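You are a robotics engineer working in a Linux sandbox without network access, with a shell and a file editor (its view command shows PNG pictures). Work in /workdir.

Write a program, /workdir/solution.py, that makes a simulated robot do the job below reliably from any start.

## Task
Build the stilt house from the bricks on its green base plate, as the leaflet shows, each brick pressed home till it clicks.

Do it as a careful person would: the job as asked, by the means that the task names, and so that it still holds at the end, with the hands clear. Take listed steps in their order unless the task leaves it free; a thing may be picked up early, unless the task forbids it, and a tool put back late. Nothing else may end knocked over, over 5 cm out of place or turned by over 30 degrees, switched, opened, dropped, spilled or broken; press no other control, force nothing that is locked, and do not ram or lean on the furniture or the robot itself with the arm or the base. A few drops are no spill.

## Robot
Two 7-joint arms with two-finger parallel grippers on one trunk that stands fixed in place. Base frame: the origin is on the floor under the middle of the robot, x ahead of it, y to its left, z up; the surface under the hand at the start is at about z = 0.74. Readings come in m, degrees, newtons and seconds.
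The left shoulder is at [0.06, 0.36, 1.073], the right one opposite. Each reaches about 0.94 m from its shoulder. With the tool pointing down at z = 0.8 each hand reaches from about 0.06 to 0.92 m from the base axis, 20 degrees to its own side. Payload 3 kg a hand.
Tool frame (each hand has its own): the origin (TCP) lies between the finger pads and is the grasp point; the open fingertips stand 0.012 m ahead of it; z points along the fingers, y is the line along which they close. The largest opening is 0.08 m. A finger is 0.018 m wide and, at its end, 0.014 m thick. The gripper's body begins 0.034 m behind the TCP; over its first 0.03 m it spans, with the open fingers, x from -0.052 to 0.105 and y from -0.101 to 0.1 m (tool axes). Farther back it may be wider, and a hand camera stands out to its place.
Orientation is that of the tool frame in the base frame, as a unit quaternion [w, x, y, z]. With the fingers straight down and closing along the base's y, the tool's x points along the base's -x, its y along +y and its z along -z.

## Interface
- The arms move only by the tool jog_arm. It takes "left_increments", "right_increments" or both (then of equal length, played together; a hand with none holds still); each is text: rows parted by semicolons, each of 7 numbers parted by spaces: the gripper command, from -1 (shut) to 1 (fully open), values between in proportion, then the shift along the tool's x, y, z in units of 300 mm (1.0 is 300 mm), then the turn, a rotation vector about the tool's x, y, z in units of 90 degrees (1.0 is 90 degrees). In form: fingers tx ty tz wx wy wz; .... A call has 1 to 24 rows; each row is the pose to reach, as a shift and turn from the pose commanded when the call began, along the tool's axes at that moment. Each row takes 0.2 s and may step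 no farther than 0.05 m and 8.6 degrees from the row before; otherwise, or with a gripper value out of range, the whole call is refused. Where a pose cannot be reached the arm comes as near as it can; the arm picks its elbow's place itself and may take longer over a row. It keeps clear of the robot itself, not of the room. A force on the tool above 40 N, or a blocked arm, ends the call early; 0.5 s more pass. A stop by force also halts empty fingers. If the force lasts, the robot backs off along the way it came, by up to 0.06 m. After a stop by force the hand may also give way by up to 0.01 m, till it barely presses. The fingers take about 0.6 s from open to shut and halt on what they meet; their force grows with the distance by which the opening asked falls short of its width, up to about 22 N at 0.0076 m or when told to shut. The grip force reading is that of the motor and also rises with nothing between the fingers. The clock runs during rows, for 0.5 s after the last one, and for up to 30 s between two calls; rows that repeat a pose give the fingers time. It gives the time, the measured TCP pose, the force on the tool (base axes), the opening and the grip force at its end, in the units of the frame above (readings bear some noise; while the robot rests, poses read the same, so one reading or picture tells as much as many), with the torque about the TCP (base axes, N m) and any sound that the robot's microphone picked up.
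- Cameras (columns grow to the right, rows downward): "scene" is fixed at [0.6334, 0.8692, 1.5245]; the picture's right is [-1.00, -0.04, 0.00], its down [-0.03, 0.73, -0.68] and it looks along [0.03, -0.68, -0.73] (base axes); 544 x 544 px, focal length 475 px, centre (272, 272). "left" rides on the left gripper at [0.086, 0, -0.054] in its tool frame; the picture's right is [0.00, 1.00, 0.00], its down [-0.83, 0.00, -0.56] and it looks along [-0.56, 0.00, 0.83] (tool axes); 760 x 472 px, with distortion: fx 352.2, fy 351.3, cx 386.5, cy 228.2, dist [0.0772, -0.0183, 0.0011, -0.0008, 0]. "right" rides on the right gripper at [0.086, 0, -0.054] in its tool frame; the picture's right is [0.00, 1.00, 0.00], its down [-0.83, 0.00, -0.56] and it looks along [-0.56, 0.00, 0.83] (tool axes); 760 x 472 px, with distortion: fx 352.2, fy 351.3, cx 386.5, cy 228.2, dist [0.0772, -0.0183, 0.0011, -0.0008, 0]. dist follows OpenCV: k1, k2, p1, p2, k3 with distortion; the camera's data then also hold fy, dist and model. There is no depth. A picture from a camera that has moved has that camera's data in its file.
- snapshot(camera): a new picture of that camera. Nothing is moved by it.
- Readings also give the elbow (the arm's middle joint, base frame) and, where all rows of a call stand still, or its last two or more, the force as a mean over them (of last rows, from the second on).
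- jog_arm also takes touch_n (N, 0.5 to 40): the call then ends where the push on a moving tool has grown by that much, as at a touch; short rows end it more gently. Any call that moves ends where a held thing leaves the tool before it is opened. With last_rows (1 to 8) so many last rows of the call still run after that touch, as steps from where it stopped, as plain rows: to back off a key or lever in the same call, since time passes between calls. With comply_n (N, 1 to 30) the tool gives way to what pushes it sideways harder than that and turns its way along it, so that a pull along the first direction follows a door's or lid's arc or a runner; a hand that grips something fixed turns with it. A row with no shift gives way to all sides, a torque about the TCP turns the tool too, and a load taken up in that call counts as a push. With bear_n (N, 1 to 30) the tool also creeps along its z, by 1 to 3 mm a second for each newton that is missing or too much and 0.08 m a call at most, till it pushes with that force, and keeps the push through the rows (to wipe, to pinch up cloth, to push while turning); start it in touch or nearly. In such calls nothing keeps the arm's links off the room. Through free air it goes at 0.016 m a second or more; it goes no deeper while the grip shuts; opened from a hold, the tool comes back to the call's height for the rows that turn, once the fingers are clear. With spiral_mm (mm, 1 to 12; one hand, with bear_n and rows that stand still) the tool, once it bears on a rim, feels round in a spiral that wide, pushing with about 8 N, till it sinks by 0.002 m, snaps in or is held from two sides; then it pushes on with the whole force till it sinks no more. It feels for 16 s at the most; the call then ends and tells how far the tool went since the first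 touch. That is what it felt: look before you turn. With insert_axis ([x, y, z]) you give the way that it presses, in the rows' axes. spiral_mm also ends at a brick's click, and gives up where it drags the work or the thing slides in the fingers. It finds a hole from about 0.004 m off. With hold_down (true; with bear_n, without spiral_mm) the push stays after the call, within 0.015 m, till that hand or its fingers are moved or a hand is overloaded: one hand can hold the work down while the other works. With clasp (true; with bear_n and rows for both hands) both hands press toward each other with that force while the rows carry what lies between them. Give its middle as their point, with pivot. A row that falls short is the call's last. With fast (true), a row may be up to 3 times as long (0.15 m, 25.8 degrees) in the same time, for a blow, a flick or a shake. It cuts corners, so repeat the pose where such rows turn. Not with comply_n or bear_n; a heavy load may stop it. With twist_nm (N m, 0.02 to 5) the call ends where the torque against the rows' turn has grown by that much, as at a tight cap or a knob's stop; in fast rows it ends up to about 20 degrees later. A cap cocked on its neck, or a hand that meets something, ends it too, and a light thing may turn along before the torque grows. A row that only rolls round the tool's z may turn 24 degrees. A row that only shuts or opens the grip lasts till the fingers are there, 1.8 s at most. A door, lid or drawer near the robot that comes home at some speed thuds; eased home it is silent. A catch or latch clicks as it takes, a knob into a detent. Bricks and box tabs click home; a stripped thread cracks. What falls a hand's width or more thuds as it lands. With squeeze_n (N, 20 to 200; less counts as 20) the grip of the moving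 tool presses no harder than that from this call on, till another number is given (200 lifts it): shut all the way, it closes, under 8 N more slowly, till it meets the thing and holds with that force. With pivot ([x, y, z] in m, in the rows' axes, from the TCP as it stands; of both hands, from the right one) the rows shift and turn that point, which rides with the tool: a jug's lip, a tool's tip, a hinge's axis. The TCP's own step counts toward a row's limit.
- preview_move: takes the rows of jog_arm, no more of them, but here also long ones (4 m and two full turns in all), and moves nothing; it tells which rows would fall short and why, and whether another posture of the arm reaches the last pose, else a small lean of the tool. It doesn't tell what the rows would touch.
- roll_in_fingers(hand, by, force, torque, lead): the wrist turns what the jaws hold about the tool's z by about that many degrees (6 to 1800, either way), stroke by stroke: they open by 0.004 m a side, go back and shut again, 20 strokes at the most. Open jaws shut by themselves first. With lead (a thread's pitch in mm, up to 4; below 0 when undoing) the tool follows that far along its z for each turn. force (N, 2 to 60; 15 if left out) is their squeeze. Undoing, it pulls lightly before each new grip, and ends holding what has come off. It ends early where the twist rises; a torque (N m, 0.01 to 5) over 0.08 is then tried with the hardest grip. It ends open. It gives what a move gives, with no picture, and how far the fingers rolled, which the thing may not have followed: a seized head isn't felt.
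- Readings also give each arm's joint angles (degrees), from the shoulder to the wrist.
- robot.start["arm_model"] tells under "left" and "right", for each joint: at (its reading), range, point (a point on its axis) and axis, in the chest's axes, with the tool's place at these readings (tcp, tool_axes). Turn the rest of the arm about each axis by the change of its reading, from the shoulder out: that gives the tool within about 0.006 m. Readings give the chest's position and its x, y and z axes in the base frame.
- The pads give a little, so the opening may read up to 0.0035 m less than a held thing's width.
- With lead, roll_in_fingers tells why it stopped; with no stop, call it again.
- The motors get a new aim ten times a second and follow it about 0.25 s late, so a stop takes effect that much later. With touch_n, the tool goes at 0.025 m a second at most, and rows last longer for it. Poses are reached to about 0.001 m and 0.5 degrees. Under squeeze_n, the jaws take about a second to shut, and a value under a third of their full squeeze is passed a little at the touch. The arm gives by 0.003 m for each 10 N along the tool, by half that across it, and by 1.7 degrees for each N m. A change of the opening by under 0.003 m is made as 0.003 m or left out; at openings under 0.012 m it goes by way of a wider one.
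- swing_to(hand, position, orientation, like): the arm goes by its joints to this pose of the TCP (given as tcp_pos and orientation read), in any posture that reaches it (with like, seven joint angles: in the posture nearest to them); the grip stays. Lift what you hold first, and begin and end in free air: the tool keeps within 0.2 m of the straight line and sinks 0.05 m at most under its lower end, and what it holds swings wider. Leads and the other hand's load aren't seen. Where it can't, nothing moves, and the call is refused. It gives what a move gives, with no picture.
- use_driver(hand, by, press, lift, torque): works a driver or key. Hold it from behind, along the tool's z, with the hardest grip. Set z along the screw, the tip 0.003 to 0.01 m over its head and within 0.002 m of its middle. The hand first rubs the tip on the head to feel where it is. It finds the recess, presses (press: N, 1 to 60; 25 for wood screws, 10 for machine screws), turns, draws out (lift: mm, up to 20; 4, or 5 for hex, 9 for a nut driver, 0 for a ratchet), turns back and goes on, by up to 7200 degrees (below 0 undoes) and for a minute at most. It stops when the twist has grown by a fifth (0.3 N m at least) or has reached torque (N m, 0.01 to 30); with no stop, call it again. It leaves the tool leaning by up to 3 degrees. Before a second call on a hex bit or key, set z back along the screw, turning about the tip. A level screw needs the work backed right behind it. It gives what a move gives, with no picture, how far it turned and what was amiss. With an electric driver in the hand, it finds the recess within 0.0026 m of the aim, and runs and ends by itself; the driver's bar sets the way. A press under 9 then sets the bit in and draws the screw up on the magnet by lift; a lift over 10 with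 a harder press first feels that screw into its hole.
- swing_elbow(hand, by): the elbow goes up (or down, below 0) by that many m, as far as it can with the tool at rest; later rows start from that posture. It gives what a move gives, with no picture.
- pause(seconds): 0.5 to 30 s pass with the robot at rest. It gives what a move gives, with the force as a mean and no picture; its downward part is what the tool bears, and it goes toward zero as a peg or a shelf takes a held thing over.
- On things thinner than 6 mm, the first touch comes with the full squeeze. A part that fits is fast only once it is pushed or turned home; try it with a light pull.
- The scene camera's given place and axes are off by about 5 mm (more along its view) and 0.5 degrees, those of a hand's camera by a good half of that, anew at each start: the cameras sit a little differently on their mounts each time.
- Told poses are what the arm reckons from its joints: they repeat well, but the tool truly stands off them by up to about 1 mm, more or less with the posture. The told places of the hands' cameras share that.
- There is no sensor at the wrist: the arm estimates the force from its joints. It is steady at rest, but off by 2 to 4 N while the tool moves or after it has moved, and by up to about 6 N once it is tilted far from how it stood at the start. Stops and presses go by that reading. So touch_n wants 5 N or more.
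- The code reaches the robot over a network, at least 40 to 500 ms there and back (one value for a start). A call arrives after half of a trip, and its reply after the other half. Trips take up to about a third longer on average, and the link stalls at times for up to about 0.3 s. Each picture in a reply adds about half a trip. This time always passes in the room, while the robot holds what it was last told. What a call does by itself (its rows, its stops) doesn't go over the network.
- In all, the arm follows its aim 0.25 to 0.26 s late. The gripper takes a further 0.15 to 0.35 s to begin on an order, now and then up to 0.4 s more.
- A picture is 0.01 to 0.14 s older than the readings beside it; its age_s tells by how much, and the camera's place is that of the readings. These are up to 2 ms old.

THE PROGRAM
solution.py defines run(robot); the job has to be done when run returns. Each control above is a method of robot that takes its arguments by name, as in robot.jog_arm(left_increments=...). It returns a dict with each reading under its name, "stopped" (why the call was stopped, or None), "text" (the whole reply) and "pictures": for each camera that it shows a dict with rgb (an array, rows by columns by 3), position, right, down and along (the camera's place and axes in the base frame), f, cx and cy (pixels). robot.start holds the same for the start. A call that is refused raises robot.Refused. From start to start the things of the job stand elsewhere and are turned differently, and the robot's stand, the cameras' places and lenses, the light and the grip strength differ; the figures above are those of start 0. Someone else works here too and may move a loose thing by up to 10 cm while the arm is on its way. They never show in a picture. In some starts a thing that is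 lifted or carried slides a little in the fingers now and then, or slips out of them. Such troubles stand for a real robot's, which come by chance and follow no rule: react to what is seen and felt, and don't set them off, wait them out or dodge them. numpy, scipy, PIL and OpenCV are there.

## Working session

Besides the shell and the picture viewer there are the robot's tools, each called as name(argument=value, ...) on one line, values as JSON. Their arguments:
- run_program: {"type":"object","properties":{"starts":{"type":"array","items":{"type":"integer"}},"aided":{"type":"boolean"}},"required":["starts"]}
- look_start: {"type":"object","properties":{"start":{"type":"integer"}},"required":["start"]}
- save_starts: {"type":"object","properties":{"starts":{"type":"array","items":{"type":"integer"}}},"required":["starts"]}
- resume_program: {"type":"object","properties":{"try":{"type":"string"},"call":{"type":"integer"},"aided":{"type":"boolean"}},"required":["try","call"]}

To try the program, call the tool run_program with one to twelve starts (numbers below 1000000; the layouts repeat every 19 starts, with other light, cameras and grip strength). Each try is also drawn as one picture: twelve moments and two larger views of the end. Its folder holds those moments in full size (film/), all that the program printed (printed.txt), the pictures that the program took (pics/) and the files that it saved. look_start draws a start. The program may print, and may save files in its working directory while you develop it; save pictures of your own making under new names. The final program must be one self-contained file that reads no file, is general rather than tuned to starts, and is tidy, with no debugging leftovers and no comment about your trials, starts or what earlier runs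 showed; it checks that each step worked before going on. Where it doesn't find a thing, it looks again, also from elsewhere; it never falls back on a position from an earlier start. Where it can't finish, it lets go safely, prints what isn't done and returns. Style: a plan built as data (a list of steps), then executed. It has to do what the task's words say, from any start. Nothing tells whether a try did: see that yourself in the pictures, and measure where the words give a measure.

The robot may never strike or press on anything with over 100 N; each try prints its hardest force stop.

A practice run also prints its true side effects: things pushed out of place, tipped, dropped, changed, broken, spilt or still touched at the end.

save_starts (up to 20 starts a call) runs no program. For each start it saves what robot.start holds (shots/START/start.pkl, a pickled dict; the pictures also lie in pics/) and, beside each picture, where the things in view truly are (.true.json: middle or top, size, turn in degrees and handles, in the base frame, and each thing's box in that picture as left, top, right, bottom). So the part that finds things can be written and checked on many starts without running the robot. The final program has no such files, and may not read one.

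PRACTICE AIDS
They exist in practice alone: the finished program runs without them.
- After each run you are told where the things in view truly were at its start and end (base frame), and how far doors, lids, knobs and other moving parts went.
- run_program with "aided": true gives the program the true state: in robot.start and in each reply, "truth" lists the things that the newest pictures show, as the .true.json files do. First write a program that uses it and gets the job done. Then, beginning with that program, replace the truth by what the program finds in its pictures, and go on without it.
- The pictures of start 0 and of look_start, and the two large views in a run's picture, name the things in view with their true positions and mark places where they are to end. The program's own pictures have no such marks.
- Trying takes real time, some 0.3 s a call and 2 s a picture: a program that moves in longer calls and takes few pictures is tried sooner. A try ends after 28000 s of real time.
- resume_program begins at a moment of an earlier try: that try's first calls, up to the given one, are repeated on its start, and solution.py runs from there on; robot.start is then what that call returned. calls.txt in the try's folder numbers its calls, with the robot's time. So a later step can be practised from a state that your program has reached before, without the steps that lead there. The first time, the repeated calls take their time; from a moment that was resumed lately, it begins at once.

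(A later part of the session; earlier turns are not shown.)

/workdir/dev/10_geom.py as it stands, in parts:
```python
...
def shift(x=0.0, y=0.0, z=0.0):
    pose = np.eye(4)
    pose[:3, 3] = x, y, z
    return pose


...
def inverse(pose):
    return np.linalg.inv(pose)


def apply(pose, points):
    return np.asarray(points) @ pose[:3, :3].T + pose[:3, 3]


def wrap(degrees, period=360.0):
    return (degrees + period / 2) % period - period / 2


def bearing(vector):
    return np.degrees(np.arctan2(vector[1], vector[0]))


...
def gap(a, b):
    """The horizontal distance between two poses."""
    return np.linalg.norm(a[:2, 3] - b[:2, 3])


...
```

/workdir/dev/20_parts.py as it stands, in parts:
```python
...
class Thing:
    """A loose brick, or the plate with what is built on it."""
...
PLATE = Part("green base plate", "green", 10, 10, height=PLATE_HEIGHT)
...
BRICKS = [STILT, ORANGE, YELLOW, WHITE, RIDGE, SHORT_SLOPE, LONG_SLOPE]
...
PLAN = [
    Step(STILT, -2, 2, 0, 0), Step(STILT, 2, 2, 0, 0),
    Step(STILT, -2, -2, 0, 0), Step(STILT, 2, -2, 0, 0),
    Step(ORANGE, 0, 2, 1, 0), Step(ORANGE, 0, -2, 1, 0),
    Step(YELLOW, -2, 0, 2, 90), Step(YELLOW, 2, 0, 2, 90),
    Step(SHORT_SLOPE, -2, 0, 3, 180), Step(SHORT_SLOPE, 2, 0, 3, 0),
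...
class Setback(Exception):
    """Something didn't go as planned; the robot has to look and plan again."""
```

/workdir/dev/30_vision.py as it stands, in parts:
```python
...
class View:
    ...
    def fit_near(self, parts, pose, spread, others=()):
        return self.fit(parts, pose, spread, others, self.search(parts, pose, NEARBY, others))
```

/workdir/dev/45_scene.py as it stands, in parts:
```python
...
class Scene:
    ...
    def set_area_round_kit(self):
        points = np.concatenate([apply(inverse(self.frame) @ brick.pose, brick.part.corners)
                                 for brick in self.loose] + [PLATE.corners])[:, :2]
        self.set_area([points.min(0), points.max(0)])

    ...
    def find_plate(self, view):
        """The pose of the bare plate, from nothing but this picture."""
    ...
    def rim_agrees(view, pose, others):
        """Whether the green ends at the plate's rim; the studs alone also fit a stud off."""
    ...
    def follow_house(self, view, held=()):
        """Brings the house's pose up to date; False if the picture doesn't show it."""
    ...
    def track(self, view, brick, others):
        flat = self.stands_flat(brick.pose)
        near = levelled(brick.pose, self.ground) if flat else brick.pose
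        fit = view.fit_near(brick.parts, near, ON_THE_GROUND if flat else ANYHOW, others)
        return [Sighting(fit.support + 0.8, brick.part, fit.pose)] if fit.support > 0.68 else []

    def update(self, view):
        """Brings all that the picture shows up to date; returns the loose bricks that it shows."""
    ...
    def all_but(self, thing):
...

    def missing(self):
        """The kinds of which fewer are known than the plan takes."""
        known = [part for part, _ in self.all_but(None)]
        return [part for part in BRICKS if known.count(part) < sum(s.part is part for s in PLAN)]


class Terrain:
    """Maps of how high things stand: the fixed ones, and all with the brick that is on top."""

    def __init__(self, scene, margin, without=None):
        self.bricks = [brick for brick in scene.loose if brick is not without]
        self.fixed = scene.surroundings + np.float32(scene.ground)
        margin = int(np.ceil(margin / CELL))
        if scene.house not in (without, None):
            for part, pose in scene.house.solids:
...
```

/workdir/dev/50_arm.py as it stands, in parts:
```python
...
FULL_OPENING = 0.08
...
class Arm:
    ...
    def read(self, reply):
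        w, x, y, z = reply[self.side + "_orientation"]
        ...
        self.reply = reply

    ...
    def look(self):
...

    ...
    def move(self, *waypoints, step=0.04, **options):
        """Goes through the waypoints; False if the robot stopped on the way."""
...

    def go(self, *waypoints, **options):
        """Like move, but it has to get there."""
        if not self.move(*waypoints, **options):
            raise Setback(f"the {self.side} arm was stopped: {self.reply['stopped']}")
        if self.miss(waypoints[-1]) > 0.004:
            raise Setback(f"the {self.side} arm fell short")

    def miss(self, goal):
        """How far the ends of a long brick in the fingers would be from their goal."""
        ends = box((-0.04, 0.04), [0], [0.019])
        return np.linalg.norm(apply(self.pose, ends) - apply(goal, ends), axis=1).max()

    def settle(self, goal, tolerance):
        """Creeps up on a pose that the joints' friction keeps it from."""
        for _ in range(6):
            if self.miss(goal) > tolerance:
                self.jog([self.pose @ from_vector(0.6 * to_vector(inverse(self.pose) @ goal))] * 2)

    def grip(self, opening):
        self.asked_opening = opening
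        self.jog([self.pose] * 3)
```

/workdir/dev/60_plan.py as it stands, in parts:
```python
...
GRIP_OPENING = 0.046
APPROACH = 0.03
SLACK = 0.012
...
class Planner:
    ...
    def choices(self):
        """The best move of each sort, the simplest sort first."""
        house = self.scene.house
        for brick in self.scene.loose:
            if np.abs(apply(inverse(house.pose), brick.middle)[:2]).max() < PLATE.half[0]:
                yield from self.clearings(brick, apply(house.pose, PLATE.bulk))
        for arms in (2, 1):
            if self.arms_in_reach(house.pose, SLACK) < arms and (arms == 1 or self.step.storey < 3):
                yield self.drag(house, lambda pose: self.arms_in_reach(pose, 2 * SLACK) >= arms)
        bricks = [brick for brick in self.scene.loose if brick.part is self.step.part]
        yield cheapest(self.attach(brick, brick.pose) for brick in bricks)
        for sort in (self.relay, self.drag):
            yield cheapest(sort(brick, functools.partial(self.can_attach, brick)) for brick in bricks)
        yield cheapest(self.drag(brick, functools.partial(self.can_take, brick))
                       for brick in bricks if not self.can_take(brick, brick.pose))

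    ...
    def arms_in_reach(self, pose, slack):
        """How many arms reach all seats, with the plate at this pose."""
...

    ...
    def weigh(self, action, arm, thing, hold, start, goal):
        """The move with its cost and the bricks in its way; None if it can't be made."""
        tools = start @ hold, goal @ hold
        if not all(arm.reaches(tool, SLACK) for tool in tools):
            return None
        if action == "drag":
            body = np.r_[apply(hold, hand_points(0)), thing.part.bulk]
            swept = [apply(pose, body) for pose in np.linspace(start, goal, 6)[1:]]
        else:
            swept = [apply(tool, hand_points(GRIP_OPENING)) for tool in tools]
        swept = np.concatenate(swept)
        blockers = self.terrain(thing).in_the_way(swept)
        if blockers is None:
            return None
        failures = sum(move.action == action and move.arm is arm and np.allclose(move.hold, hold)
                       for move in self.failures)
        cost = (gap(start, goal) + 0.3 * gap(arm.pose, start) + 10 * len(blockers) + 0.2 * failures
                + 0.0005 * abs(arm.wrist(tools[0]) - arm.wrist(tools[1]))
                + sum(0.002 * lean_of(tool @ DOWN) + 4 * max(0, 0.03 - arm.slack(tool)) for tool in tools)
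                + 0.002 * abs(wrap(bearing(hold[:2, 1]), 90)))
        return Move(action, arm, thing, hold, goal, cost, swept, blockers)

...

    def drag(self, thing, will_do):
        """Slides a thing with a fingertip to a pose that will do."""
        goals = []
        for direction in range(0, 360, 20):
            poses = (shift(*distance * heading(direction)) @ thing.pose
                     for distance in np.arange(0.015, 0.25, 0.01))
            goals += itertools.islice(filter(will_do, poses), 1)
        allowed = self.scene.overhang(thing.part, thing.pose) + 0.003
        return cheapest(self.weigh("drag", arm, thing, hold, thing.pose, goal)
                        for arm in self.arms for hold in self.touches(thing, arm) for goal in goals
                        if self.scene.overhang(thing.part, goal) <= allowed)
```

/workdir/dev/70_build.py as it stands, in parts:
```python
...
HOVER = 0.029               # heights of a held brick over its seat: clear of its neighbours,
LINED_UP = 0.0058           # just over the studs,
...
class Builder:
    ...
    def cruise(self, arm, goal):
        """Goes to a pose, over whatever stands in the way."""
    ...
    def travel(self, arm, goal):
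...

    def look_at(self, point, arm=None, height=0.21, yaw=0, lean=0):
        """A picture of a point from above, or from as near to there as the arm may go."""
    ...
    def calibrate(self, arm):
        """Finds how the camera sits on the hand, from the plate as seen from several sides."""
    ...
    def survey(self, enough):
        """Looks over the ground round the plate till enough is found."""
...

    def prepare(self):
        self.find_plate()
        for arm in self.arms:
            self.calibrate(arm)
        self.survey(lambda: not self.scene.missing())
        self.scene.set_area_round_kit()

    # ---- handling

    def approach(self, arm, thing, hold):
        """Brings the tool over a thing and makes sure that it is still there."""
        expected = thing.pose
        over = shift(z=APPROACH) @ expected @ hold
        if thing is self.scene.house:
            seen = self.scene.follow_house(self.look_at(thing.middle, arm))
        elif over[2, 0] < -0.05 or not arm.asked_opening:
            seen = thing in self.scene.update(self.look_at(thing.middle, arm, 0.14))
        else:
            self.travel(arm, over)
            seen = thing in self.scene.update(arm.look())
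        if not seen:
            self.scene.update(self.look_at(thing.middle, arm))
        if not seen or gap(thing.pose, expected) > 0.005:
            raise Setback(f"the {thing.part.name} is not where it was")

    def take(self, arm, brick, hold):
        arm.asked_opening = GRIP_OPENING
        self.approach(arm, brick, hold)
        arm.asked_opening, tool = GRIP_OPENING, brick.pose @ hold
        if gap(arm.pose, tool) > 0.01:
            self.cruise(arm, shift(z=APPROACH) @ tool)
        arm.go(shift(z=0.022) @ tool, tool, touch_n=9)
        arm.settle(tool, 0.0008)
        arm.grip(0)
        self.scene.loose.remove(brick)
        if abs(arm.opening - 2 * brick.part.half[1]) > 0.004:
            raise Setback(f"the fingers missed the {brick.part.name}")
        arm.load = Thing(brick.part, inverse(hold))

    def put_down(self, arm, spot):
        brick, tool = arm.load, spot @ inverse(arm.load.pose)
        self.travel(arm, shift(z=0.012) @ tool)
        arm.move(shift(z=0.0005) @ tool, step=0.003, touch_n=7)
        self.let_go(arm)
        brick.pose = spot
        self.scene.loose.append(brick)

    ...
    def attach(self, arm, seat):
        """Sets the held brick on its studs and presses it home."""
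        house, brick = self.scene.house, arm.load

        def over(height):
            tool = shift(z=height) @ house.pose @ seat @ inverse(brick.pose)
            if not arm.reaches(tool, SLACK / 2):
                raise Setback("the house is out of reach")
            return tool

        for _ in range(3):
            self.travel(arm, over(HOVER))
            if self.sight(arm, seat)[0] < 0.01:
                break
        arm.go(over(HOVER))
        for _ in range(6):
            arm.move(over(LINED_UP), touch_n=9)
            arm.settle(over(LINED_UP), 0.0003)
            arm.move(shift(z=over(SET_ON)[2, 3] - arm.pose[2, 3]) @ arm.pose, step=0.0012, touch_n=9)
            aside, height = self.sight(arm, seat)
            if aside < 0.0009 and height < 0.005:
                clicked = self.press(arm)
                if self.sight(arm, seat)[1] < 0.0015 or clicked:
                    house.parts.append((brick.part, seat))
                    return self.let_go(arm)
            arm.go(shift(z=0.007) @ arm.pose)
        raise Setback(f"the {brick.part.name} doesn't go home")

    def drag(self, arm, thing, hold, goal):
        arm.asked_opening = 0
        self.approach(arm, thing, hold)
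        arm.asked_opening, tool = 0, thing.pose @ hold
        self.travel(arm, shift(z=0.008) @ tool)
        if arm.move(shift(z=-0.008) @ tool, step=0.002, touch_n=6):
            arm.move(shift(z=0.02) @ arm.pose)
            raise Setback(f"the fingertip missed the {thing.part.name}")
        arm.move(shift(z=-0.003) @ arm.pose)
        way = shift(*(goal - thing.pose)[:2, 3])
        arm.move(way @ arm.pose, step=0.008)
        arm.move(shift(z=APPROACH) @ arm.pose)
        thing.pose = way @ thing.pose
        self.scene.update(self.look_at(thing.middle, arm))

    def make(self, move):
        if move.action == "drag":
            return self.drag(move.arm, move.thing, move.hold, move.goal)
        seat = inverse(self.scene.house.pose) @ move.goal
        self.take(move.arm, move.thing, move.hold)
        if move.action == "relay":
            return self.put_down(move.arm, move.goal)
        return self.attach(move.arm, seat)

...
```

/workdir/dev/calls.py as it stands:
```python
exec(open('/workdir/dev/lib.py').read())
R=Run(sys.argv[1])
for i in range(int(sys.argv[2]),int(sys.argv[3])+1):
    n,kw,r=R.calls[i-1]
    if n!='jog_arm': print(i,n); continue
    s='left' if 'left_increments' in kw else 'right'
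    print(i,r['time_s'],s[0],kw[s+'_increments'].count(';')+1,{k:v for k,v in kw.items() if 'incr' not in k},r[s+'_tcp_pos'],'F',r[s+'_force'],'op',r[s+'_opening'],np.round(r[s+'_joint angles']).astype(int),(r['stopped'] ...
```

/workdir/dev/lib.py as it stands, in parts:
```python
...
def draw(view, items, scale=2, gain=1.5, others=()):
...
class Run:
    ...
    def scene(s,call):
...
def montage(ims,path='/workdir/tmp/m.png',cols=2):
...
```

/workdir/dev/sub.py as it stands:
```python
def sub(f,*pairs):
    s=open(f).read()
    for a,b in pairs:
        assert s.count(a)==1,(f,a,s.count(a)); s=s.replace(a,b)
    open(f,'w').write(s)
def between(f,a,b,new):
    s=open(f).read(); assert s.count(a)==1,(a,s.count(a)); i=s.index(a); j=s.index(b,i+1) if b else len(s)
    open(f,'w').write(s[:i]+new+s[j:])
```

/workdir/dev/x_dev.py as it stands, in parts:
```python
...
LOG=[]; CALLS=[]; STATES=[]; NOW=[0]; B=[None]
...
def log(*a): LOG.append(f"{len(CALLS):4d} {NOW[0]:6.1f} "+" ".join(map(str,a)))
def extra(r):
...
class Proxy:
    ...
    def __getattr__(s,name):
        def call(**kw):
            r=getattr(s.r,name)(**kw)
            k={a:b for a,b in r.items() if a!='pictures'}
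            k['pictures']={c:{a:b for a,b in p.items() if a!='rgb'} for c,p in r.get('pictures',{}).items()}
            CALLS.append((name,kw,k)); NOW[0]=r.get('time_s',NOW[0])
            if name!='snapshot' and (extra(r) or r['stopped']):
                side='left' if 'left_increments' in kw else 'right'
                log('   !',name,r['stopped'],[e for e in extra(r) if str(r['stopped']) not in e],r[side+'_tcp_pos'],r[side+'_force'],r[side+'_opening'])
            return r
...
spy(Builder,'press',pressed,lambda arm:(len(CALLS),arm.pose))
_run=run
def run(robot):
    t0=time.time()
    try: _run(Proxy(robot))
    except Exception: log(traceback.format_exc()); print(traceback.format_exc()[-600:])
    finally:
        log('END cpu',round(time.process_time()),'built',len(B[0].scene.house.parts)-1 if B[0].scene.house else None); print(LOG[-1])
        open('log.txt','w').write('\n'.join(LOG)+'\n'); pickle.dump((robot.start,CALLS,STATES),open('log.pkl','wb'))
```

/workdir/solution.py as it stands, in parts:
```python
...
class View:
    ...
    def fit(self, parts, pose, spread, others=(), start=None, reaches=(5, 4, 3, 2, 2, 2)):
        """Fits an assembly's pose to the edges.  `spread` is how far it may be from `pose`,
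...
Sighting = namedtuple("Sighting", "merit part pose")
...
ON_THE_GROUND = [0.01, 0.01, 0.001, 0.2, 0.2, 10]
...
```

```bash
cd /workdir && python3 - <<'EOF'
exec(open('dev/sub.py').read())
sub('dev/50_arm.py',
("""        if self.miss(waypoints[-1]) > 0.004:""","""        if np.abs(self.miss(waypoints[-1])).max() > 0.004:"""),
("""        return np.linalg.norm(apply(self.pose, ends) - apply(goal, ends), axis=1).max()""","""        return apply(self.pose, ends) - apply(goal, ends)"""),
("""        \"\"\"Creeps up on a pose that the joints' friction keeps it from.\"\"\"
        for _ in range(6):
            if self.miss(goal) > tolerance:
""","""        \"\"\"Creeps sideways up to a pose that the joints' friction keeps it from.\"\"\"
        for _ in range(5):
            if np.linalg.norm(self.miss(goal)[:, :2], axis=1).max() > tolerance:
                goal = shift(z=self.pose[2, 3] - goal[2, 3]) @ goal
"""),
("""        self.asked_opening = opening
""","""        self.asked_opening = min(opening, FULL_OPENING)
"""))
sub('dev/45_scene.py',
("""        return [Sighting(fit.support + 0.8, brick.part, fit.pose)] if fit.support > 0.68 else []
""","""        trust = 0.5 if self.surplus(brick.part) > 0 else 1.0
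        return [Sighting(fit.support + trust, brick.part, fit.pose)] if fit.support > 0.68 else []
"""))
between('dev/45_scene.py',"    def missing(self):","class Terrain",'''    def surplus(self, part):
        """How many more of a kind are known than the plan takes."""
        return (sum(known is part for known, _ in self.all_but(None))
                - sum(step.part is part for step in PLAN))

    def missing(self):
        return [part for part in BRICKS for _ in range(-self.surplus(part))]


''')
sub('dev/60_plan.py',
("range(0, 360, 20)","range(0, 360, 5 if thing.part is PLATE else 15)"),
("np.arange(0.015, 0.25, 0.01)","np.arange(0.015, 0.25, 0.0075)"),
("thing.pose) + 0.003","thing.pose) + 0.006"),
("                + 0.002 * abs(wrap(bearing(hold[:2, 1]), 90)))","                + 0.002 * abs(wrap(bearing(hold[:2, 1]), 90)) + np.linalg.norm(hold[:2, 3]))"),
("self.arms_in_reach(pose, 2 * SLACK)","self.arms_in_reach(pose, 1.8 * SLACK)"))
between('dev/70_build.py',"    def prepare(self):","    def put_down",'''    def prepare(self):
        self.find_plate()
        for arm in self.arms:
            self.calibrate(arm)
        self.survey(lambda: not self.scene.missing())
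        self.scene.set_area_round_kit()

    # ---- handling

    def make_sure(self, arm, thing, view):
        """Checks in a fresh picture that a thing and its neighbours are still where they were."""
        expected, known = thing.pose, set(self.scene.loose)
        seen = self.scene.update(view)
        there = self.scene.follow_house(view) if thing is self.scene.house else thing in seen
        if not there or gap(thing.pose, expected) > 0.005:
            raise Setback(f"the {thing.part.name} is not where it was")
        if known != set(self.scene.loose):
            raise Setback(f"something has changed near the {thing.part.name}")

    def take(self, arm, brick, hold):
        if (brick.pose @ hold)[2, 0] < -0.05:      # the camera would look along the table
            view = self.look_at(brick.middle, arm, height=0.13)
        else:
            arm.asked_opening = GRIP_OPENING
            self.travel(arm, shift(z=APPROACH) @ brick.pose @ hold)
            view = arm.look()
        self.make_sure(arm, brick, view)
        arm.asked_opening, tool = GRIP_OPENING, brick.pose @ hold
        if gap(arm.pose, tool) > 0.01:
            self.cruise(arm, shift(z=APPROACH) @ tool)
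        arm.go(shift(z=0.022) @ tool, tool, touch_n=9)
        arm.settle(tool, 0.001)
        arm.grip(0)
        self.scene.loose.remove(brick)
        if abs(arm.opening - 2 * brick.part.half[1]) > 0.004:
            raise Setback(f"the fingers missed the {brick.part.name}")
        arm.load = Thing(brick.part, inverse(hold))

''')
between('dev/70_build.py',"    def drag(self","    def make(self",'''    def drag(self, arm, thing, hold, goal):
        """Slides a thing over the ground under a fingertip."""
        self.make_sure(arm, thing, self.look_at(thing.middle, arm))
        arm.asked_opening, tool = 0, thing.pose @ hold
        self.travel(arm, shift(z=0.008) @ tool)
        if arm.move(shift(z=-0.008) @ tool, step=0.002, touch_n=6):
            raise Setback(f"the fingertip missed the {thing.part.name}")
        way = shift(*(goal - thing.pose)[:2, 3])
        arm.move(*[arm.pose] * 3, way @ arm.pose, step=0.005, bear_n=7)
        arm.move(shift(z=APPROACH) @ arm.pose)
        thing.pose = way @ thing.pose
        self.scene.update(self.look_at(thing.middle, arm))

''')
sub('dev/70_build.py',
("        arm.go(over(HOVER))\n        for _ in range(6):\n            arm.move(over(LINED_UP), touch_n=9)\n            arm.settle(over(LINED_UP), 0.0003)",
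 "        arm.go(over(HOVER))\n        for _ in range(6):\n            arm.move(over(LINED_UP), touch_n=9)\n            arm.settle(over(LINED_UP), 0.00035)"))
sub('dev/x_dev.py',
("log('   !',name,r['stopped'],","if extra(r)!=['heard: click']: log('   !',(r['stopped'] or '').replace('the force on the tool changed by as much as was asked','TOUCH').split('; the commanded')[0],"),
("    _run(Proxy(robot))" if False else "_run=run\n","_run=run\ndef print(*a,_p=print):\n    log('PRINT',*a); PRINTS.append(' '.join(map(str,a))[:70])\nPRINTS=[]\nimport builtins\n"),
("print(traceback.format_exc()[-600:])","builtins.print(traceback.format_exc()[-200:])"),
("; print(LOG[-1])","; builtins.print(LOG[-1],len(PRINTS),PRINTS[-1:])"))
EOF
dev/build.sh dev/x_dev.py
```

```text
(no output)
```

run_program(starts=[0,1,2,3,4,7], aided=true)

```text
start 0: the program ran to its end; ended at 983 s after 567 calls; force stops 0; side effects: none; picture: runs/010_start0/film.png
truly, at the start (base frame, m): green base plate middle [0.747, 0.201, 0.756], turned -82.0 degrees; brown round brick middle [0.729, -0.148, 0.763], turned 95.0 degrees; brown round brick middle [0.715, 0.557, 0.763], turned -85.0 degrees; brown round brick middle [0.647, 0.543, 0.763], turned -84.0 degrees; brown round brick middle [0.785, -0.094, 0.763], turned -81.0 degrees; orange two-by-six brick middle [0.797, 0.403, 0.763], turned 99.0 degrees; orange two-by-six brick middle [0.717, -0.048, 0.763], turned -84.0 degrees; yellow two-by-six brick middle [0.78, 0.528, 0.763], turned -82.0 degrees; yellow two-by-six brick middle [0.659, -0.122, 0.763], turned 98.0 degrees; red two-by-two sloped brick middle [0.783, -0.028, 0.763], turned 93.0 degrees; red two-by-two sloped brick middle [0.704, 0.045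, 0.763], turned -84.0 degrees; white two-by-six brick middle [0.722, 0.455, 0.763], turned -82.0 degrees; white two-by-six brick middle [0.594, 0.426, 0.763], turned -84.0 degrees; red two-by-three sloped brick middle [0.653, 0.474, 0.763], turned -82.0 degrees; red two-by-three sloped brick middle [0.665, 0.389, 0.763], turned 100.0 degrees; red two-by-three sloped brick middle [0.58, 0.528, 0.763], turned -80.0 degrees
truly, at the end (base frame, m): green base plate middle [0.756, 0.199, 0.756], turned -80.0 degrees; brown round brick middle [0.719, 0.225, 0.769], turned 100.0 degrees; brown round brick middle [0.782, 0.236, 0.769], turned -80.0 degrees; brown round brick middle [0.73, 0.162, 0.769], turned -80.0 degrees; orange two-by-six brick middle [0.788, 0.205, 0.788], turned 100.0 degrees; orange two-by-six brick middle [0.725, 0.194, 0.788], turned -80.0 degrees; yellow two-by-six brick middle [0.751, 0.231, 0.807], turned -170.0 degrees; yellow two-by-six brick middle [0.762, 0.168, 0.807], turned -170.0 degrees; red two-by-two sloped brick middle [0.762, 0.168, 0.827], turned -80.0 degrees; red two-by-two sloped brick middle [0.751, 0.231, 0.827], turned 100.0 degrees; white two-by-six brick middle [0.788, 0.205, 0.827], turned -80.0 degrees; white two-by-six brick middle [0.725, 0.194, 0.827], turned -80.0 degrees; red two-by-three sloped brick middle [0.792, 0.181, 0.846], turned -80.0 degrees; red two-by-three sloped brick middle [0.784, 0.228, 0.846], turned 100.0 degrees; red two-by-three sloped brick middle [0.721, 0.217, 0.846], turned 100.0 degrees; red two-by-three sloped brick middle [0.729, 0.17, 0.846], turned -80.0 degrees
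 567  982.7 END cpu 79 built 17 2 ['the red two-by-three sloped brick slipped out of the fingers; looking ']

start 1: the program ran to its end; ended at 339 s after 208 calls; force stops 0; side effects: none; picture: runs/010_start1/film.png
truly, at the start (base frame, m): green base plate middle [0.757, -0.073, 0.763], turned -102.0 degrees; brown round brick middle [0.618, -0.393, 0.769], turned 74.0 degrees; brown round brick middle [0.853, 0.272, 0.769], turned -106.0 degrees; brown round brick middle [0.784, 0.283, 0.769], turned -104.0 degrees; brown round brick middle [0.689, -0.362, 0.769], turned -102.0 degrees; orange two-by-six brick middle [0.875, 0.099, 0.769], turned 78.0 degrees; orange two-by-six brick middle [0.642, -0.295, 0.769], turned -105.0 degrees; yellow two-by-six brick middle [0.903, 0.222, 0.769], turned -102.0 degrees; yellow two-by-six brick middle [0.562, -0.344, 0.769], turned 78.0 degrees; red two-by-two sloped brick middle [0.71, -0.299, 0.769], turned 72.0 degrees; red two-by-two sloped brick middle [0.663, -0.204, 0.769], turned -104.0 degrees; white two-by-six brick middle [0.823, 0.174, 0.769], turned -102.0 degrees; white two-by-six brick middle [0.694, 0.192, 0.769], turned -104.0 degrees; red two-by-three sloped brick middle [0.765, 0.216, 0.769], turned -102.0 degrees; red two-by-three sloped brick middle [0.747, 0.132, 0.769], turned 79.0 degrees; red two-by-three sloped brick middle [0.716, 0.292, 0.769], turned -100.0 degrees
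truly, at the end (base frame, m): green base plate middle [0.688, -0.02, 0.763], turned -106.0 degrees; brown round brick middle [0.666, 0.019, 0.776], turned 74.0 degrees; brown round brick middle [0.649, -0.042, 0.776], turned -105.0 degrees; brown round brick middle [0.728, 0.002, 0.776], turned -105.0 degrees; brown round brick middle [0.711, -0.059, 0.776], turned -106.0 degrees; orange two-by-six brick middle [0.875, 0.099, 0.769], turned 78.0 degrees; orange two-by-six brick middle [0.719, -0.029, 0.795], turned -105.0 degrees; yellow two-by-six brick middle [0.903, 0.222, 0.769], turned -102.0 degrees; yellow two-by-six brick middle [0.562, -0.344, 0.769], turned 78.0 degrees; red two-by-two sloped brick middle [0.71, -0.299, 0.769], turned 72.0 degrees; red two-by-two sloped brick middle [0.663, -0.204, 0.769], turned -104.0 degrees; white two-by-six brick middle [0.642, -0.143, 0.769], turned 167.0 degrees; white two-by-six brick middle [0.694, 0.192, 0.769], turned -104.0 degrees; red two-by-three sloped brick middle [0.695, 0.1, 0.769], turned -102.0 degrees; red two-by-three sloped brick middle [0.747, 0.132, 0.769], turned 79.0 degrees; red two-by-three sloped brick middle [0.716, 0.292, 0.769], turned -100.0 degrees
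           ~~~~~~~~~~~~^^
Refused: row 1 steps farther than a row can; nothing moved

 207  338.7 END cpu 32 built 5 0 []

start 2: the program ran to its end; ended at 579 s after 313 calls; force stops 0; side effects: none; picture: runs/010_start2/film.png
truly, at the start (base frame, m): green base plate middle [0.778, -0.035, 0.757], turned -102.0 degrees; brown round brick middle [0.642, -0.357, 0.763], turned 75.0 degrees; brown round brick middle [0.869, 0.311, 0.763], turned -105.0 degrees; brown round brick middle [0.801, 0.321, 0.763], turned -103.0 degrees; brown round brick middle [0.713, -0.325, 0.763], turned -101.0 degrees; orange two-by-six brick middle [0.894, 0.138, 0.763], turned 79.0 degrees; orange two-by-six brick middle [0.665, -0.259, 0.763], turned -104.0 degrees; yellow two-by-six brick middle [0.92, 0.261, 0.763], turned -102.0 degrees; yellow two-by-six brick middle [0.586, -0.309, 0.763], turned 78.0 degrees; red two-by-two sloped brick middle [0.734, -0.262, 0.763], turned 73.0 degrees; red two-by-two sloped brick middle [0.685, -0.167, 0.763], turned -103.0 degrees; white two-by-six brick middle [0.841, 0.212, 0.763], turned -101.0 degrees; white two-by-six brick middle [0.711, 0.229, 0.763], turned -104.0 degrees; red two-by-three sloped brick middle [0.782, 0.254, 0.763], turned -101.0 degrees; red two-by-three sloped brick middle [0.765, 0.17, 0.763], turned 80.0 degrees; red two-by-three sloped brick middle [0.732, 0.329, 0.763], turned -100.0 degrees
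truly, at the end (base frame, m): green base plate middle [0.709, -0.014, 0.757], turned -103.0 degrees; brown round brick middle [0.733, -0.052, 0.77], turned 77.0 degrees; brown round brick middle [0.747, 0.01, 0.77], turned -103.0 degrees; orange two-by-six brick middle [0.74, -0.021, 0.789], turned -103.0 degrees; yellow two-by-six brick middle [0.92, 0.261, 0.763], turned -102.0 degrees; red two-by-two sloped brick middle [0.734, -0.262, 0.763], turned 73.0 degrees; red two-by-two sloped brick middle [0.685, -0.167, 0.763], turned -103.0 degrees; white two-by-six brick middle [0.859, 0.116, 0.763], turned -102.0 degrees; white two-by-six brick middle [0.711, 0.229, 0.763], turned -104.0 degrees; red two-by-three sloped brick middle [0.782, 0.254, 0.763], turned -101.0 degrees; red two-by-three sloped brick middle [0.754, 0.102, 0.763], turned 74.0 degrees; red two-by-three sloped brick middle [0.732, 0.329, 0.763], turned -100.0 degrees; red two-by-three sloped brick middle [0.749, -0.189, 0.763], turned -100.0 degrees; brown two-by-six brick middle [0.611, -0.182, 0.763], turned 76.0 degrees; yellow t-shirt middle [1.067, 0.481, 0.772], its own corners (two of the hem, then the upper outer ends) [[1.054, 0.403, 0.742], [1.062, 0.475, 0.742], [1.174, 0.507, 0.742], [0.98, 0.445, 0.742]], the middle of its top edge [1.108, 0.558, 0.745], 21% lying open; blue play board middle [0.767, -0.032, 0.746], turned -103.0 degrees
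           ~~~~~~~~~~~~^^
Refused: row 1 steps farther than a row can; nothing moved

 312  579.1 END cpu 86 built 7 1 ['something has changed near the white two-by-six brick; looking again']

start 3: the program ran to its end; ended at 200 s after 84 calls; force stops 0; side effects: none; picture: runs/010_start3/film.png
truly, at the start (base frame, m): green base plate middle [0.769, 0.104, 0.751], turned -91.0 degrees; brown round brick middle [0.695, -0.238, 0.757], turned 85.0 degrees; brown round brick middle [0.795, 0.461, 0.757], turned -94.0 degrees; brown round brick middle [0.726, 0.458, 0.757], turned -93.0 degrees; brown round brick middle [0.758, -0.194, 0.757], turned -91.0 degrees; orange two-by-six brick middle [0.851, 0.295, 0.757], turned 89.0 degrees; orange two-by-six brick middle [0.699, -0.137, 0.757], turned -94.0 degrees; yellow two-by-six brick middle [0.854, 0.421, 0.757], turned -91.0 degrees; yellow two-by-six brick middle [0.63, -0.201, 0.757], turned 89.0 degrees; red two-by-two sloped brick middle [0.767, -0.128, 0.757], turned 84.0 degrees; red two-by-two sloped brick middle [0.702, -0.043, 0.757], turned -93.0 degrees; white two-by-six brick middle [0.785, 0.358, 0.757], turned -91.0 degrees; white two-by-six brick middle [0.655, 0.351, 0.757], turned -93.0 degrees; red two-by-three sloped brick middle [0.72, 0.389, 0.757], turned -91.0 degrees; red two-by-three sloped brick middle [0.719, 0.303, 0.757], turned 90.0 degrees; red two-by-three sloped brick middle [0.657, 0.453, 0.757], turned -89.0 degrees
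truly, at the end (base frame, m): green base plate middle [0.769, 0.104, 0.751], turned -91.0 degrees; brown round brick middle [0.695, -0.238, 0.757], turned 85.0 degrees; brown round brick middle [0.795, 0.461, 0.757], turned -94.0 degrees; brown round brick middle [0.726, 0.458, 0.757], turned -93.0 degrees; brown round brick middle [0.758, -0.194, 0.757], turned -91.0 degrees; orange two-by-six brick middle [0.851, 0.295, 0.757], turned 89.0 degrees; orange two-by-six brick middle [0.699, -0.137, 0.757], turned -94.0 degrees; yellow two-by-six brick middle [0.854, 0.421, 0.757], turned -91.0 degrees; yellow two-by-six brick middle [0.63, -0.201, 0.757], turned 89.0 degrees; red two-by-two sloped brick middle [0.767, -0.128, 0.757], turned 84.0 degrees; red two-by-two sloped brick middle [0.702, -0.043, 0.757], turned -93.0 degrees; white two-by-six brick middle [0.785, 0.358, 0.757], turned -91.0 degrees; white two-by-six brick middle [0.655, 0.351, 0.757], turned -93.0 degrees; red two-by-three sloped brick middle [0.72, 0.389, 0.757], turned -91.0 degrees; red two-by-three sloped brick middle [0.719, 0.303, 0.757], turned 90.0 degrees; red two-by-three sloped brick middle [0.657, 0.453, 0.757], turned -89.0 degrees
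  84  199.8 END cpu 84 built 0 6 ['Giving up: too many setbacks with the brown round brick at (-2, 2) in ']

start 4: the program ran to its end; ended at 588 s after 357 calls; force stops 0; side effects: none; picture: runs/010_start4/film.png
truly, at the start (base frame, m): green base plate middle [0.76, 0.122, 0.763], turned -89.0 degrees; brown round brick middle [0.697, -0.221, 0.769], turned 87.0 degrees; brown round brick middle [0.773, 0.48, 0.769], turned -92.0 degrees; brown round brick middle [0.705, 0.475, 0.769], turned -91.0 degrees; brown round brick middle [0.759, -0.175, 0.769], turned -89.0 degrees; orange two-by-six brick middle [0.835, 0.317, 0.769], turned 91.0 degrees; orange two-by-six brick middle [0.698, -0.12, 0.769], turned -92.0 degrees; yellow two-by-six brick middle [0.834, 0.443, 0.769], turned -89.0 degrees; yellow two-by-six brick middle [0.632, -0.187, 0.769], turned 91.0 degrees; red two-by-two sloped brick middle [0.766, -0.109, 0.769], turned 86.0 degrees; red two-by-two sloped brick middle [0.698, -0.027, 0.769], turned -91.0 degrees; white two-by-six brick middle [0.768, 0.378, 0.769], turned -89.0 degrees; white two-by-six brick middle [0.637, 0.366, 0.769], turned -91.0 degrees; red two-by-three sloped brick middle [0.701, 0.406, 0.769], turned -89.0 degrees; red two-by-three sloped brick middle [0.703, 0.32, 0.769], turned 92.0 degrees; red two-by-three sloped brick middle [0.636, 0.468, 0.769], turned -87.0 degrees
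truly, at the end (base frame, m): green base plate middle [0.76, 0.117, 0.763], turned -88.0 degrees; brown round brick middle [0.729, 0.084, 0.776], turned 92.0 degrees; brown round brick middle [0.793, 0.086, 0.776], turned -88.0 degrees; brown round brick middle [0.791, 0.149, 0.776], turned -89.0 degrees; brown round brick middle [0.727, 0.148, 0.776], turned -88.0 degrees; orange two-by-six brick middle [0.792, 0.118, 0.795], turned 92.0 degrees; orange two-by-six brick middle [0.728, 0.116, 0.795], turned -88.0 degrees; yellow two-by-six brick middle [0.759, 0.149, 0.814], turned -178.0 degrees; yellow two-by-six brick middle [0.761, 0.085, 0.814], turned -178.0 degrees; red two-by-two sloped brick middle [0.71, -0.067, 0.769], turned 136.0 degrees; red two-by-two sloped brick middle [0.759, 0.149, 0.833], turned 92.0 degrees; white two-by-six brick middle [0.768, 0.378, 0.769], turned -89.0 degrees; white two-by-six brick middle [0.637, 0.366, 0.769], turned -91.0 degrees; red two-by-three sloped brick middle [0.701, 0.406, 0.769], turned -89.0 degrees; red two-by-three sloped brick middle [0.703, 0.32, 0.769], turned 92.0 degrees; red two-by-three sloped brick middle [0.636, 0.468, 0.769], turned -87.0 degrees
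           ~~~~~~~~~~~~^^
Refused: row 1 steps farther than a row can; nothing moved

 356  588.0 END cpu 54 built 9 1 ['the left arm fell short; looking again']

start 7: the program ran to its end; ended at 892 s after 583 calls; force stops 0; side effects: none; picture: runs/010_start7/film.png
truly, at the start (base frame, m): green base plate middle [0.721, 0.285, 0.747], turned -76.0 degrees; brown round brick middle [0.737, -0.064, 0.753], turned 100.0 degrees; brown round brick middle [0.654, 0.637, 0.753], turned -80.0 degrees; brown round brick middle [0.588, 0.616, 0.753], turned -78.0 degrees; brown round brick middle [0.787, -0.005, 0.753], turned -76.0 degrees; orange two-by-six brick middle [0.751, 0.492, 0.753], turned 104.0 degrees; orange two-by-six brick middle [0.715, 0.035, 0.753], turned -79.0 degrees; yellow two-by-six brick middle [0.721, 0.614, 0.753], turned -76.0 degrees; yellow two-by-six brick middle [0.666, -0.045, 0.753], turned 104.0 degrees; red two-by-two sloped brick middle [0.779, 0.061, 0.753], turned 99.0 degrees; red two-by-two sloped brick middle [0.694, 0.126, 0.753], turned -78.0 degrees; white two-by-six brick middle [0.671, 0.536, 0.753], turned -76.0 degrees; white two-by-six brick middle [0.547, 0.495, 0.753], turned -78.0 degrees; red two-by-three sloped brick middle [0.6, 0.548, 0.753], turned -76.0 degrees; red two-by-three sloped brick middle [0.621, 0.465, 0.753], turned 105.0 degrees; red two-by-three sloped brick middle [0.523, 0.594, 0.753], turned -74.0 degrees
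truly, at the end (base frame, m): green base plate middle [0.724, 0.29, 0.747], turned -75.0 degrees; brown round brick middle [0.702, 0.251, 0.76], turned 105.0 degrees; brown round brick middle [0.764, 0.267, 0.76], turned -75.0 degrees; brown round brick middle [0.685, 0.313, 0.76], turned -75.0 degrees; orange two-by-six brick middle [0.755, 0.298, 0.779], turned 105.0 degrees; orange two-by-six brick middle [0.693, 0.282, 0.779], turned -75.0 degrees; yellow two-by-six brick middle [0.716, 0.321, 0.798], turned -165.0 degrees; yellow two-by-six brick middle [0.733, 0.259, 0.798], turned -165.0 degrees; red two-by-two sloped brick middle [0.733, 0.259, 0.817], turned -75.0 degrees; red two-by-two sloped brick middle [0.716, 0.321, 0.817], turned 105.0 degrees; white two-by-six brick middle [0.755, 0.298, 0.817], turned -75.0 degrees; white two-by-six brick middle [0.693, 0.282, 0.817], turned -75.0 degrees; red two-by-three sloped brick middle [0.762, 0.275, 0.836], turned -75.0 degrees; red two-by-three sloped brick middle [0.749, 0.322, 0.836], turned 105.0 degrees; red two-by-three sloped brick middle [0.7, 0.259, 0.836], turned -75.0 degrees; red two-by-three sloped brick middle [0.687, 0.305, 0.836], turned 105.0 degrees
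 583  892.0 END cpu 79 built 17 2 ['the red two-by-three sloped brick slipped out of the fingers; looking ']
```

```bash
cd /workdir; for n in 0 7 2 3 4 1; do echo "== $n"; grep -B1 -A2 "SETBACK" runs/010_start$n/log.txt | grep -v "PRINT\|^--" | cut -c1-220 | head -12; grep "solution.py.*in " runs/010_start$n/log.txt | sed 's/.*in //' | tr '\n' ' '; done; python3 dev/calls.py 010_start1 205 207;python3 dev/calls.py 010_start4 353 356
```

```text
== 0
  96  204.6   update 2.6s seen 1 loose 14 missing ['brr4'] new [] gone ['brr4']
  96  204.6 SETBACK in make the brown round brick is not where it was
 101  217.3   update 2.2s seen 8 loose 15 missing [] new ['brr4(0.6099,0.1230,0.7511 y12.1 l0.1)'] gone []
 403  718.0    ! stopped in row 5 (left hand): the held thing left the tool [] [0.7156, 0.3191, 0.8346] [0.4, -0.6, 0.5] 0.0115
 403  718.0 SETBACK in make the red two-by-three sloped brick slipped out of the fingers
 408  726.3   update 3.1s seen 3 loose 5 missing [] new ['res3(0.6830,0.3652,0.7505 y100.3 l0.1)'] gone []
== 7
 485  731.5   sight res3 rel [-0.26  0.52 28.25 -0.29 -0.17 -0.51] tool [0.27 0.51] aside 0.82 dH [ 0.5  -0.02 -0.17] dP [ 0.35  0.15 -0.01  0.03] [0.98, 0.98, 0.89]
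 485  731.5 SETBACK in make the house is out of reach
 493  747.4   update 5.2s seen 2 loose 3 missing [] new [] gone []
 527  805.9    ! stopped in row 11 (left hand): the held thing left the tool [] [0.6325, 0.3847, 0.8606] [-0.5, 1.3, -1.4] 0.0
 527  805.9 SETBACK in make the red two-by-three sloped brick slipped out of the fingers
 532  813.5   update 4.5s seen 1 loose 2 missing [] new ['res3(0.6183,0.4135,0.7400 y-74.9 l0.0)'] gone []
== 2
 203  370.2   update 2.0s seen 5 loose 12 missing [] new ['res3(0.8144,0.0859,0.7501 y75.2 l0.0)'] gone ['res3']
 203  370.2 SETBACK in make something has changed near the white two-by-six brick
 208  376.9   update 3.5s seen 7 loose 12 missing [] new [] gone []
run run carry_out g make drag travel cruise go move <genexpr> jog call == 3
  46   93.6   update 4.7s seen 8 loose 17 missing [] new ['brr4(0.7629,-0.2033,0.7381 y-0.0 l0.1)'] gone ['brr4']
  46   93.6 SETBACK in make the green base plate is not where it was
  51  104.1   update 4.3s seen 7 loose 17 missing [] new [] gone []
  54  113.8   update 5.0s seen 7 loose 17 missing [] new [] gone []
  54  113.8 SETBACK in make the green base plate is not where it was
  59  124.5   update 5.0s seen 8 loose 17 missing [] new [] gone []
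  62  135.0   update 5.0s seen 7 loose 17 missing [] new [] gone []
  62  135.0 SETBACK in make the green base plate is not where it was
  67  146.0   update 5.3s seen 7 loose 17 missing [] new [] gone []
  70  157.1   update 5.3s seen 6 loose 17 missing [] new [] gone []
  70  157.1 SETBACK in make the green base plate is not where it was
  75  168.4   update 5.3s seen 7 loose 17 missing [] new [] gone []
== 4
 349  571.6    !  ['left hand out of reach, approached as far as the arm can: row 12 (row 12: joint 1 at its end (1 is at the shoulder); short by 0.02 m and 6.0 degrees)'] [0.6816, -0.007, 0.8246] [-1.1, 0.4, -0.6] 0.045
 349  571.6 SETBACK in make the left arm fell short
 355  581.7   update 2.7s seen 3 loose 8 missing [] new [] gone []
run run carry_out g make take travel cruise go move <genexpr> jog call == 1
run run carry_out g make drag travel cruise go move <genexpr> jog call 205 pause
206 snapshot
207 338.7 l 18 {} [0.8002, 0.1166, 0.9367] F [1.8, -1.8, -0.6] op 0.0 [ 22  69 -12  27   7  90 -32] 
353 580.6 l 13 {} [0.6321, 0.0059, 0.9672] F [-1.1, -0.4, -0.4] op 0.0798 [156 -72 -92  91 -72  87  51] 
354 pause
355 snapshot
356 588.0 l 15 {} [0.6633, -0.0219, 0.9048] F [-0.5, 0.4, 1.1] op 0.0459 [164 -86 -89  80 -86  91 -32] 
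```

View /workdir/runs/010_start0/film.png

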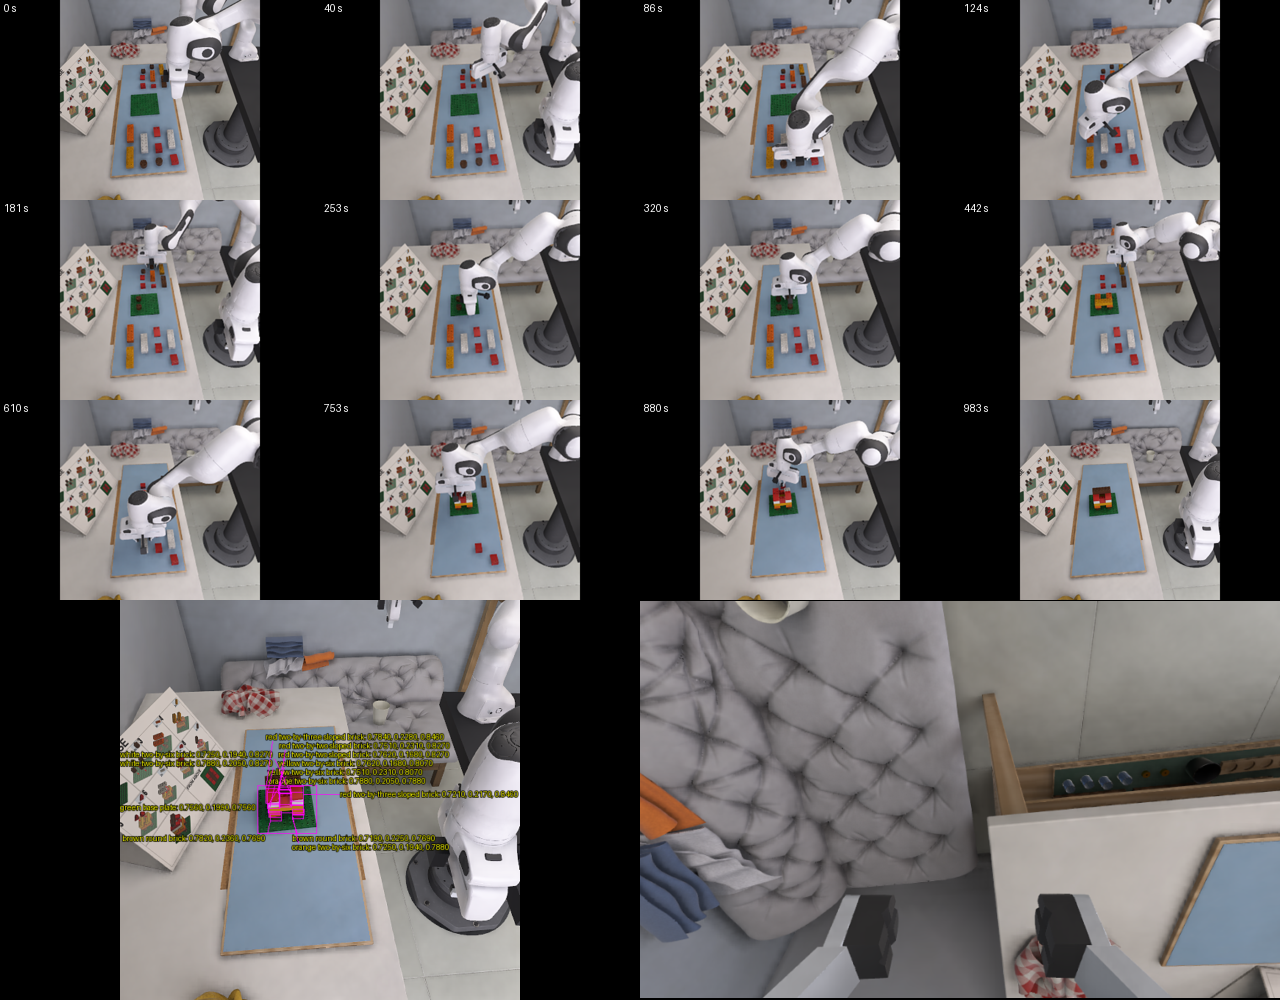

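```bash
cd /workdir && cat > tmp/t12.py <<'EOF'
exec(open('/workdir/dev/lib.py').read())
for n in (0,1,2,3,4,7):
    R=Run(f'010_start{n}')
    for s in ('left','right'):
        q=np.array([c[2][s+'_joint angles'] for c in R.calls if s+'_joint angles' in c[2]])
        print(n,s,'start',np.round(R.start[s+'_joint angles']).astype(int)[:3],'min',q.min(0).astype(int),'max',q.max(0).astype(int))
R=Run('010_start4'); last=None
for i,c in enumerate(R.calls[:350]):
    if 'left_increments' in c[1]:
        q=np.round(c[2]['left_joint angles']).astype(int)
        if last is None or abs(q[2]-last[2])>25: print(i+1,c[2]['left_tcp_pos'],q)
        last=q
R=Run('010_start3'); v=R.view(46); S=R.scene(46)
f=v.fit_near(S.house.parts,S.house.pose,ON_THE_GROUND); print(f.support,S.rim_agrees(v,f.pose,[]))
montage([v.rgb[...,::-1],draw(v,[(PLATE.alone,f.pose)],2,1)[100:572,380:1140]])
print(R.calls[45][2].keys())
EOF
python3 tmp/t12.py; cat runs/010_start*/log.txt | grep "press" | awk '{print $4}' | sort | uniq -c; cat runs/010_start*/log.txt | grep -A1 "  press" | grep -v "^--" | paste - - | sed 's/.* \([0-9]*\)\*\/.*sight \([a-z0-9]*\) rel \[\(.*\)\] tool \[\(.*\)\] aside.*/\2 \1 \3 \4/' | awk '{n[$1]++; f[$1]=f[$1]" "$2; z[$1]+=$5; tx[$1]+=$9; txx[$1]+=$9*$9; ty[$1]+=$10} END{for(k in n) print k,n[k],"z",z[k]/n[k],"toolx",tx[k]/n[k],"sd",sqrt(txx[k]/n[k]-(tx[k]/n[k])^2),"tooly",ty[k]/n[k],"F",f[k]}'; for n in 0 7; do grep -c sight runs/010_start$n/log.txt; done
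```

```text
0 left start [4 1 0] min [ -32  -27  -48   57  -25   21 -180] max [ 42  68  20 150  48  65  93]
0 right start [23  2  5] min [-25 -20 -25  53 -27  26 -73] max [ 43  73  29 150   0  80  95]
1 left start [19 14  5] min [  -3  -23  -37   27  -18   25 -184] max [ 50  72  16 150  29  90  87]
1 right start [2 3 0] min [-38 -19 -15  72 -30  28 -60] max [ 25  56  29 150   5  74  87]
2 left start [21  2  8] min [   3  -88 -131   39  -94    2 -183] max [164  77  14 149  42 100  87]
2 right start [ -2 -14   0] min [ -29  -19  -14   51  -52   20 -126] max [ 28  69  31 150   1  78  88]
3 left start [ 5 -2  3] min [  2 -22 -37  74 -17  50 -58] max [ 35  44  12 149  19  68  79]
3 right start [ 7 -8  5] min [-25 -19 -17  64 -29  44 -44] max [ 36  55  32 150   0  81  94]
4 left start [ 1 -4  2] min [   0  -91 -114   53  -90   29 -156] max [163  74  12 150  48  91  95]
4 right start [8 6 5] min [ -27  -19  -17   65  -30   29 -102] max [ 36  59  32 150   0  79  95]
7 left start [ -7 -22  -3] min [ -24  -23  -35   52  -18   17 -104] max [ 39  73  15 150  37  61  94]
7 right start [29 -4  5] min [-25 -21 -31  64 -25  43 -41] max [ 49  53  28 150   1  80  97]
2 [0.7499, 0.1714, 0.9393] [  5  38  13  84  -9  59 -59]
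102 [0.6598, 0.0149, 0.8057] [36 45 -8 92  8 43 26]
274 [0.6341, 0.0504, 0.804] [ 54  44 -28 102  28  42 -79]
337 [0.419, 0.5499, 0.9998] [ 28 -32 -55 149 -32  55  -3]
348 [0.5693, 0.2301, 0.9008] [ 129  -27 -115  130  -36   44  -77]
0.899746192893401 True
dict_keys(['stopped', 'text', 'taken', 'truth', 'pictures'])
      1 False
     54 True
yeb12 7 z 0.26 toolx 0.287143 sd 0.0692231 tooly -0.00857143 F  22 23 20 25 21 22 22
brb12 2 z 0.105 toolx -0.055 sd 0.035 tooly -0.07 F  27 21
res2 5 z -0.118 toolx -0.392 sd 0.065238 tooly -0.114 F  16 16 26 9 14
brr4 20 z -0.096 toolx -0.4915 sd 0.167041 tooly -0.001 F  16 14 17 21 13 12 15 11 16 14 11 14 13 15 9 13 11 16 10 15
res3 8 z 0.055 toolx -0.1325 sd 0.359192 tooly 0.01125 F  21 20 4 27 19 17 15 16
orb12 9 z 0.207778 toolx 0.196667 sd 0.0906765 tooly 0.0166667 F  20 23 23 19 19 20 20 21 16
whb12 4 z 0.215 toolx 0.285 sd 0.117792 tooly 0.0225 F  23 28 13 20
52
54
```

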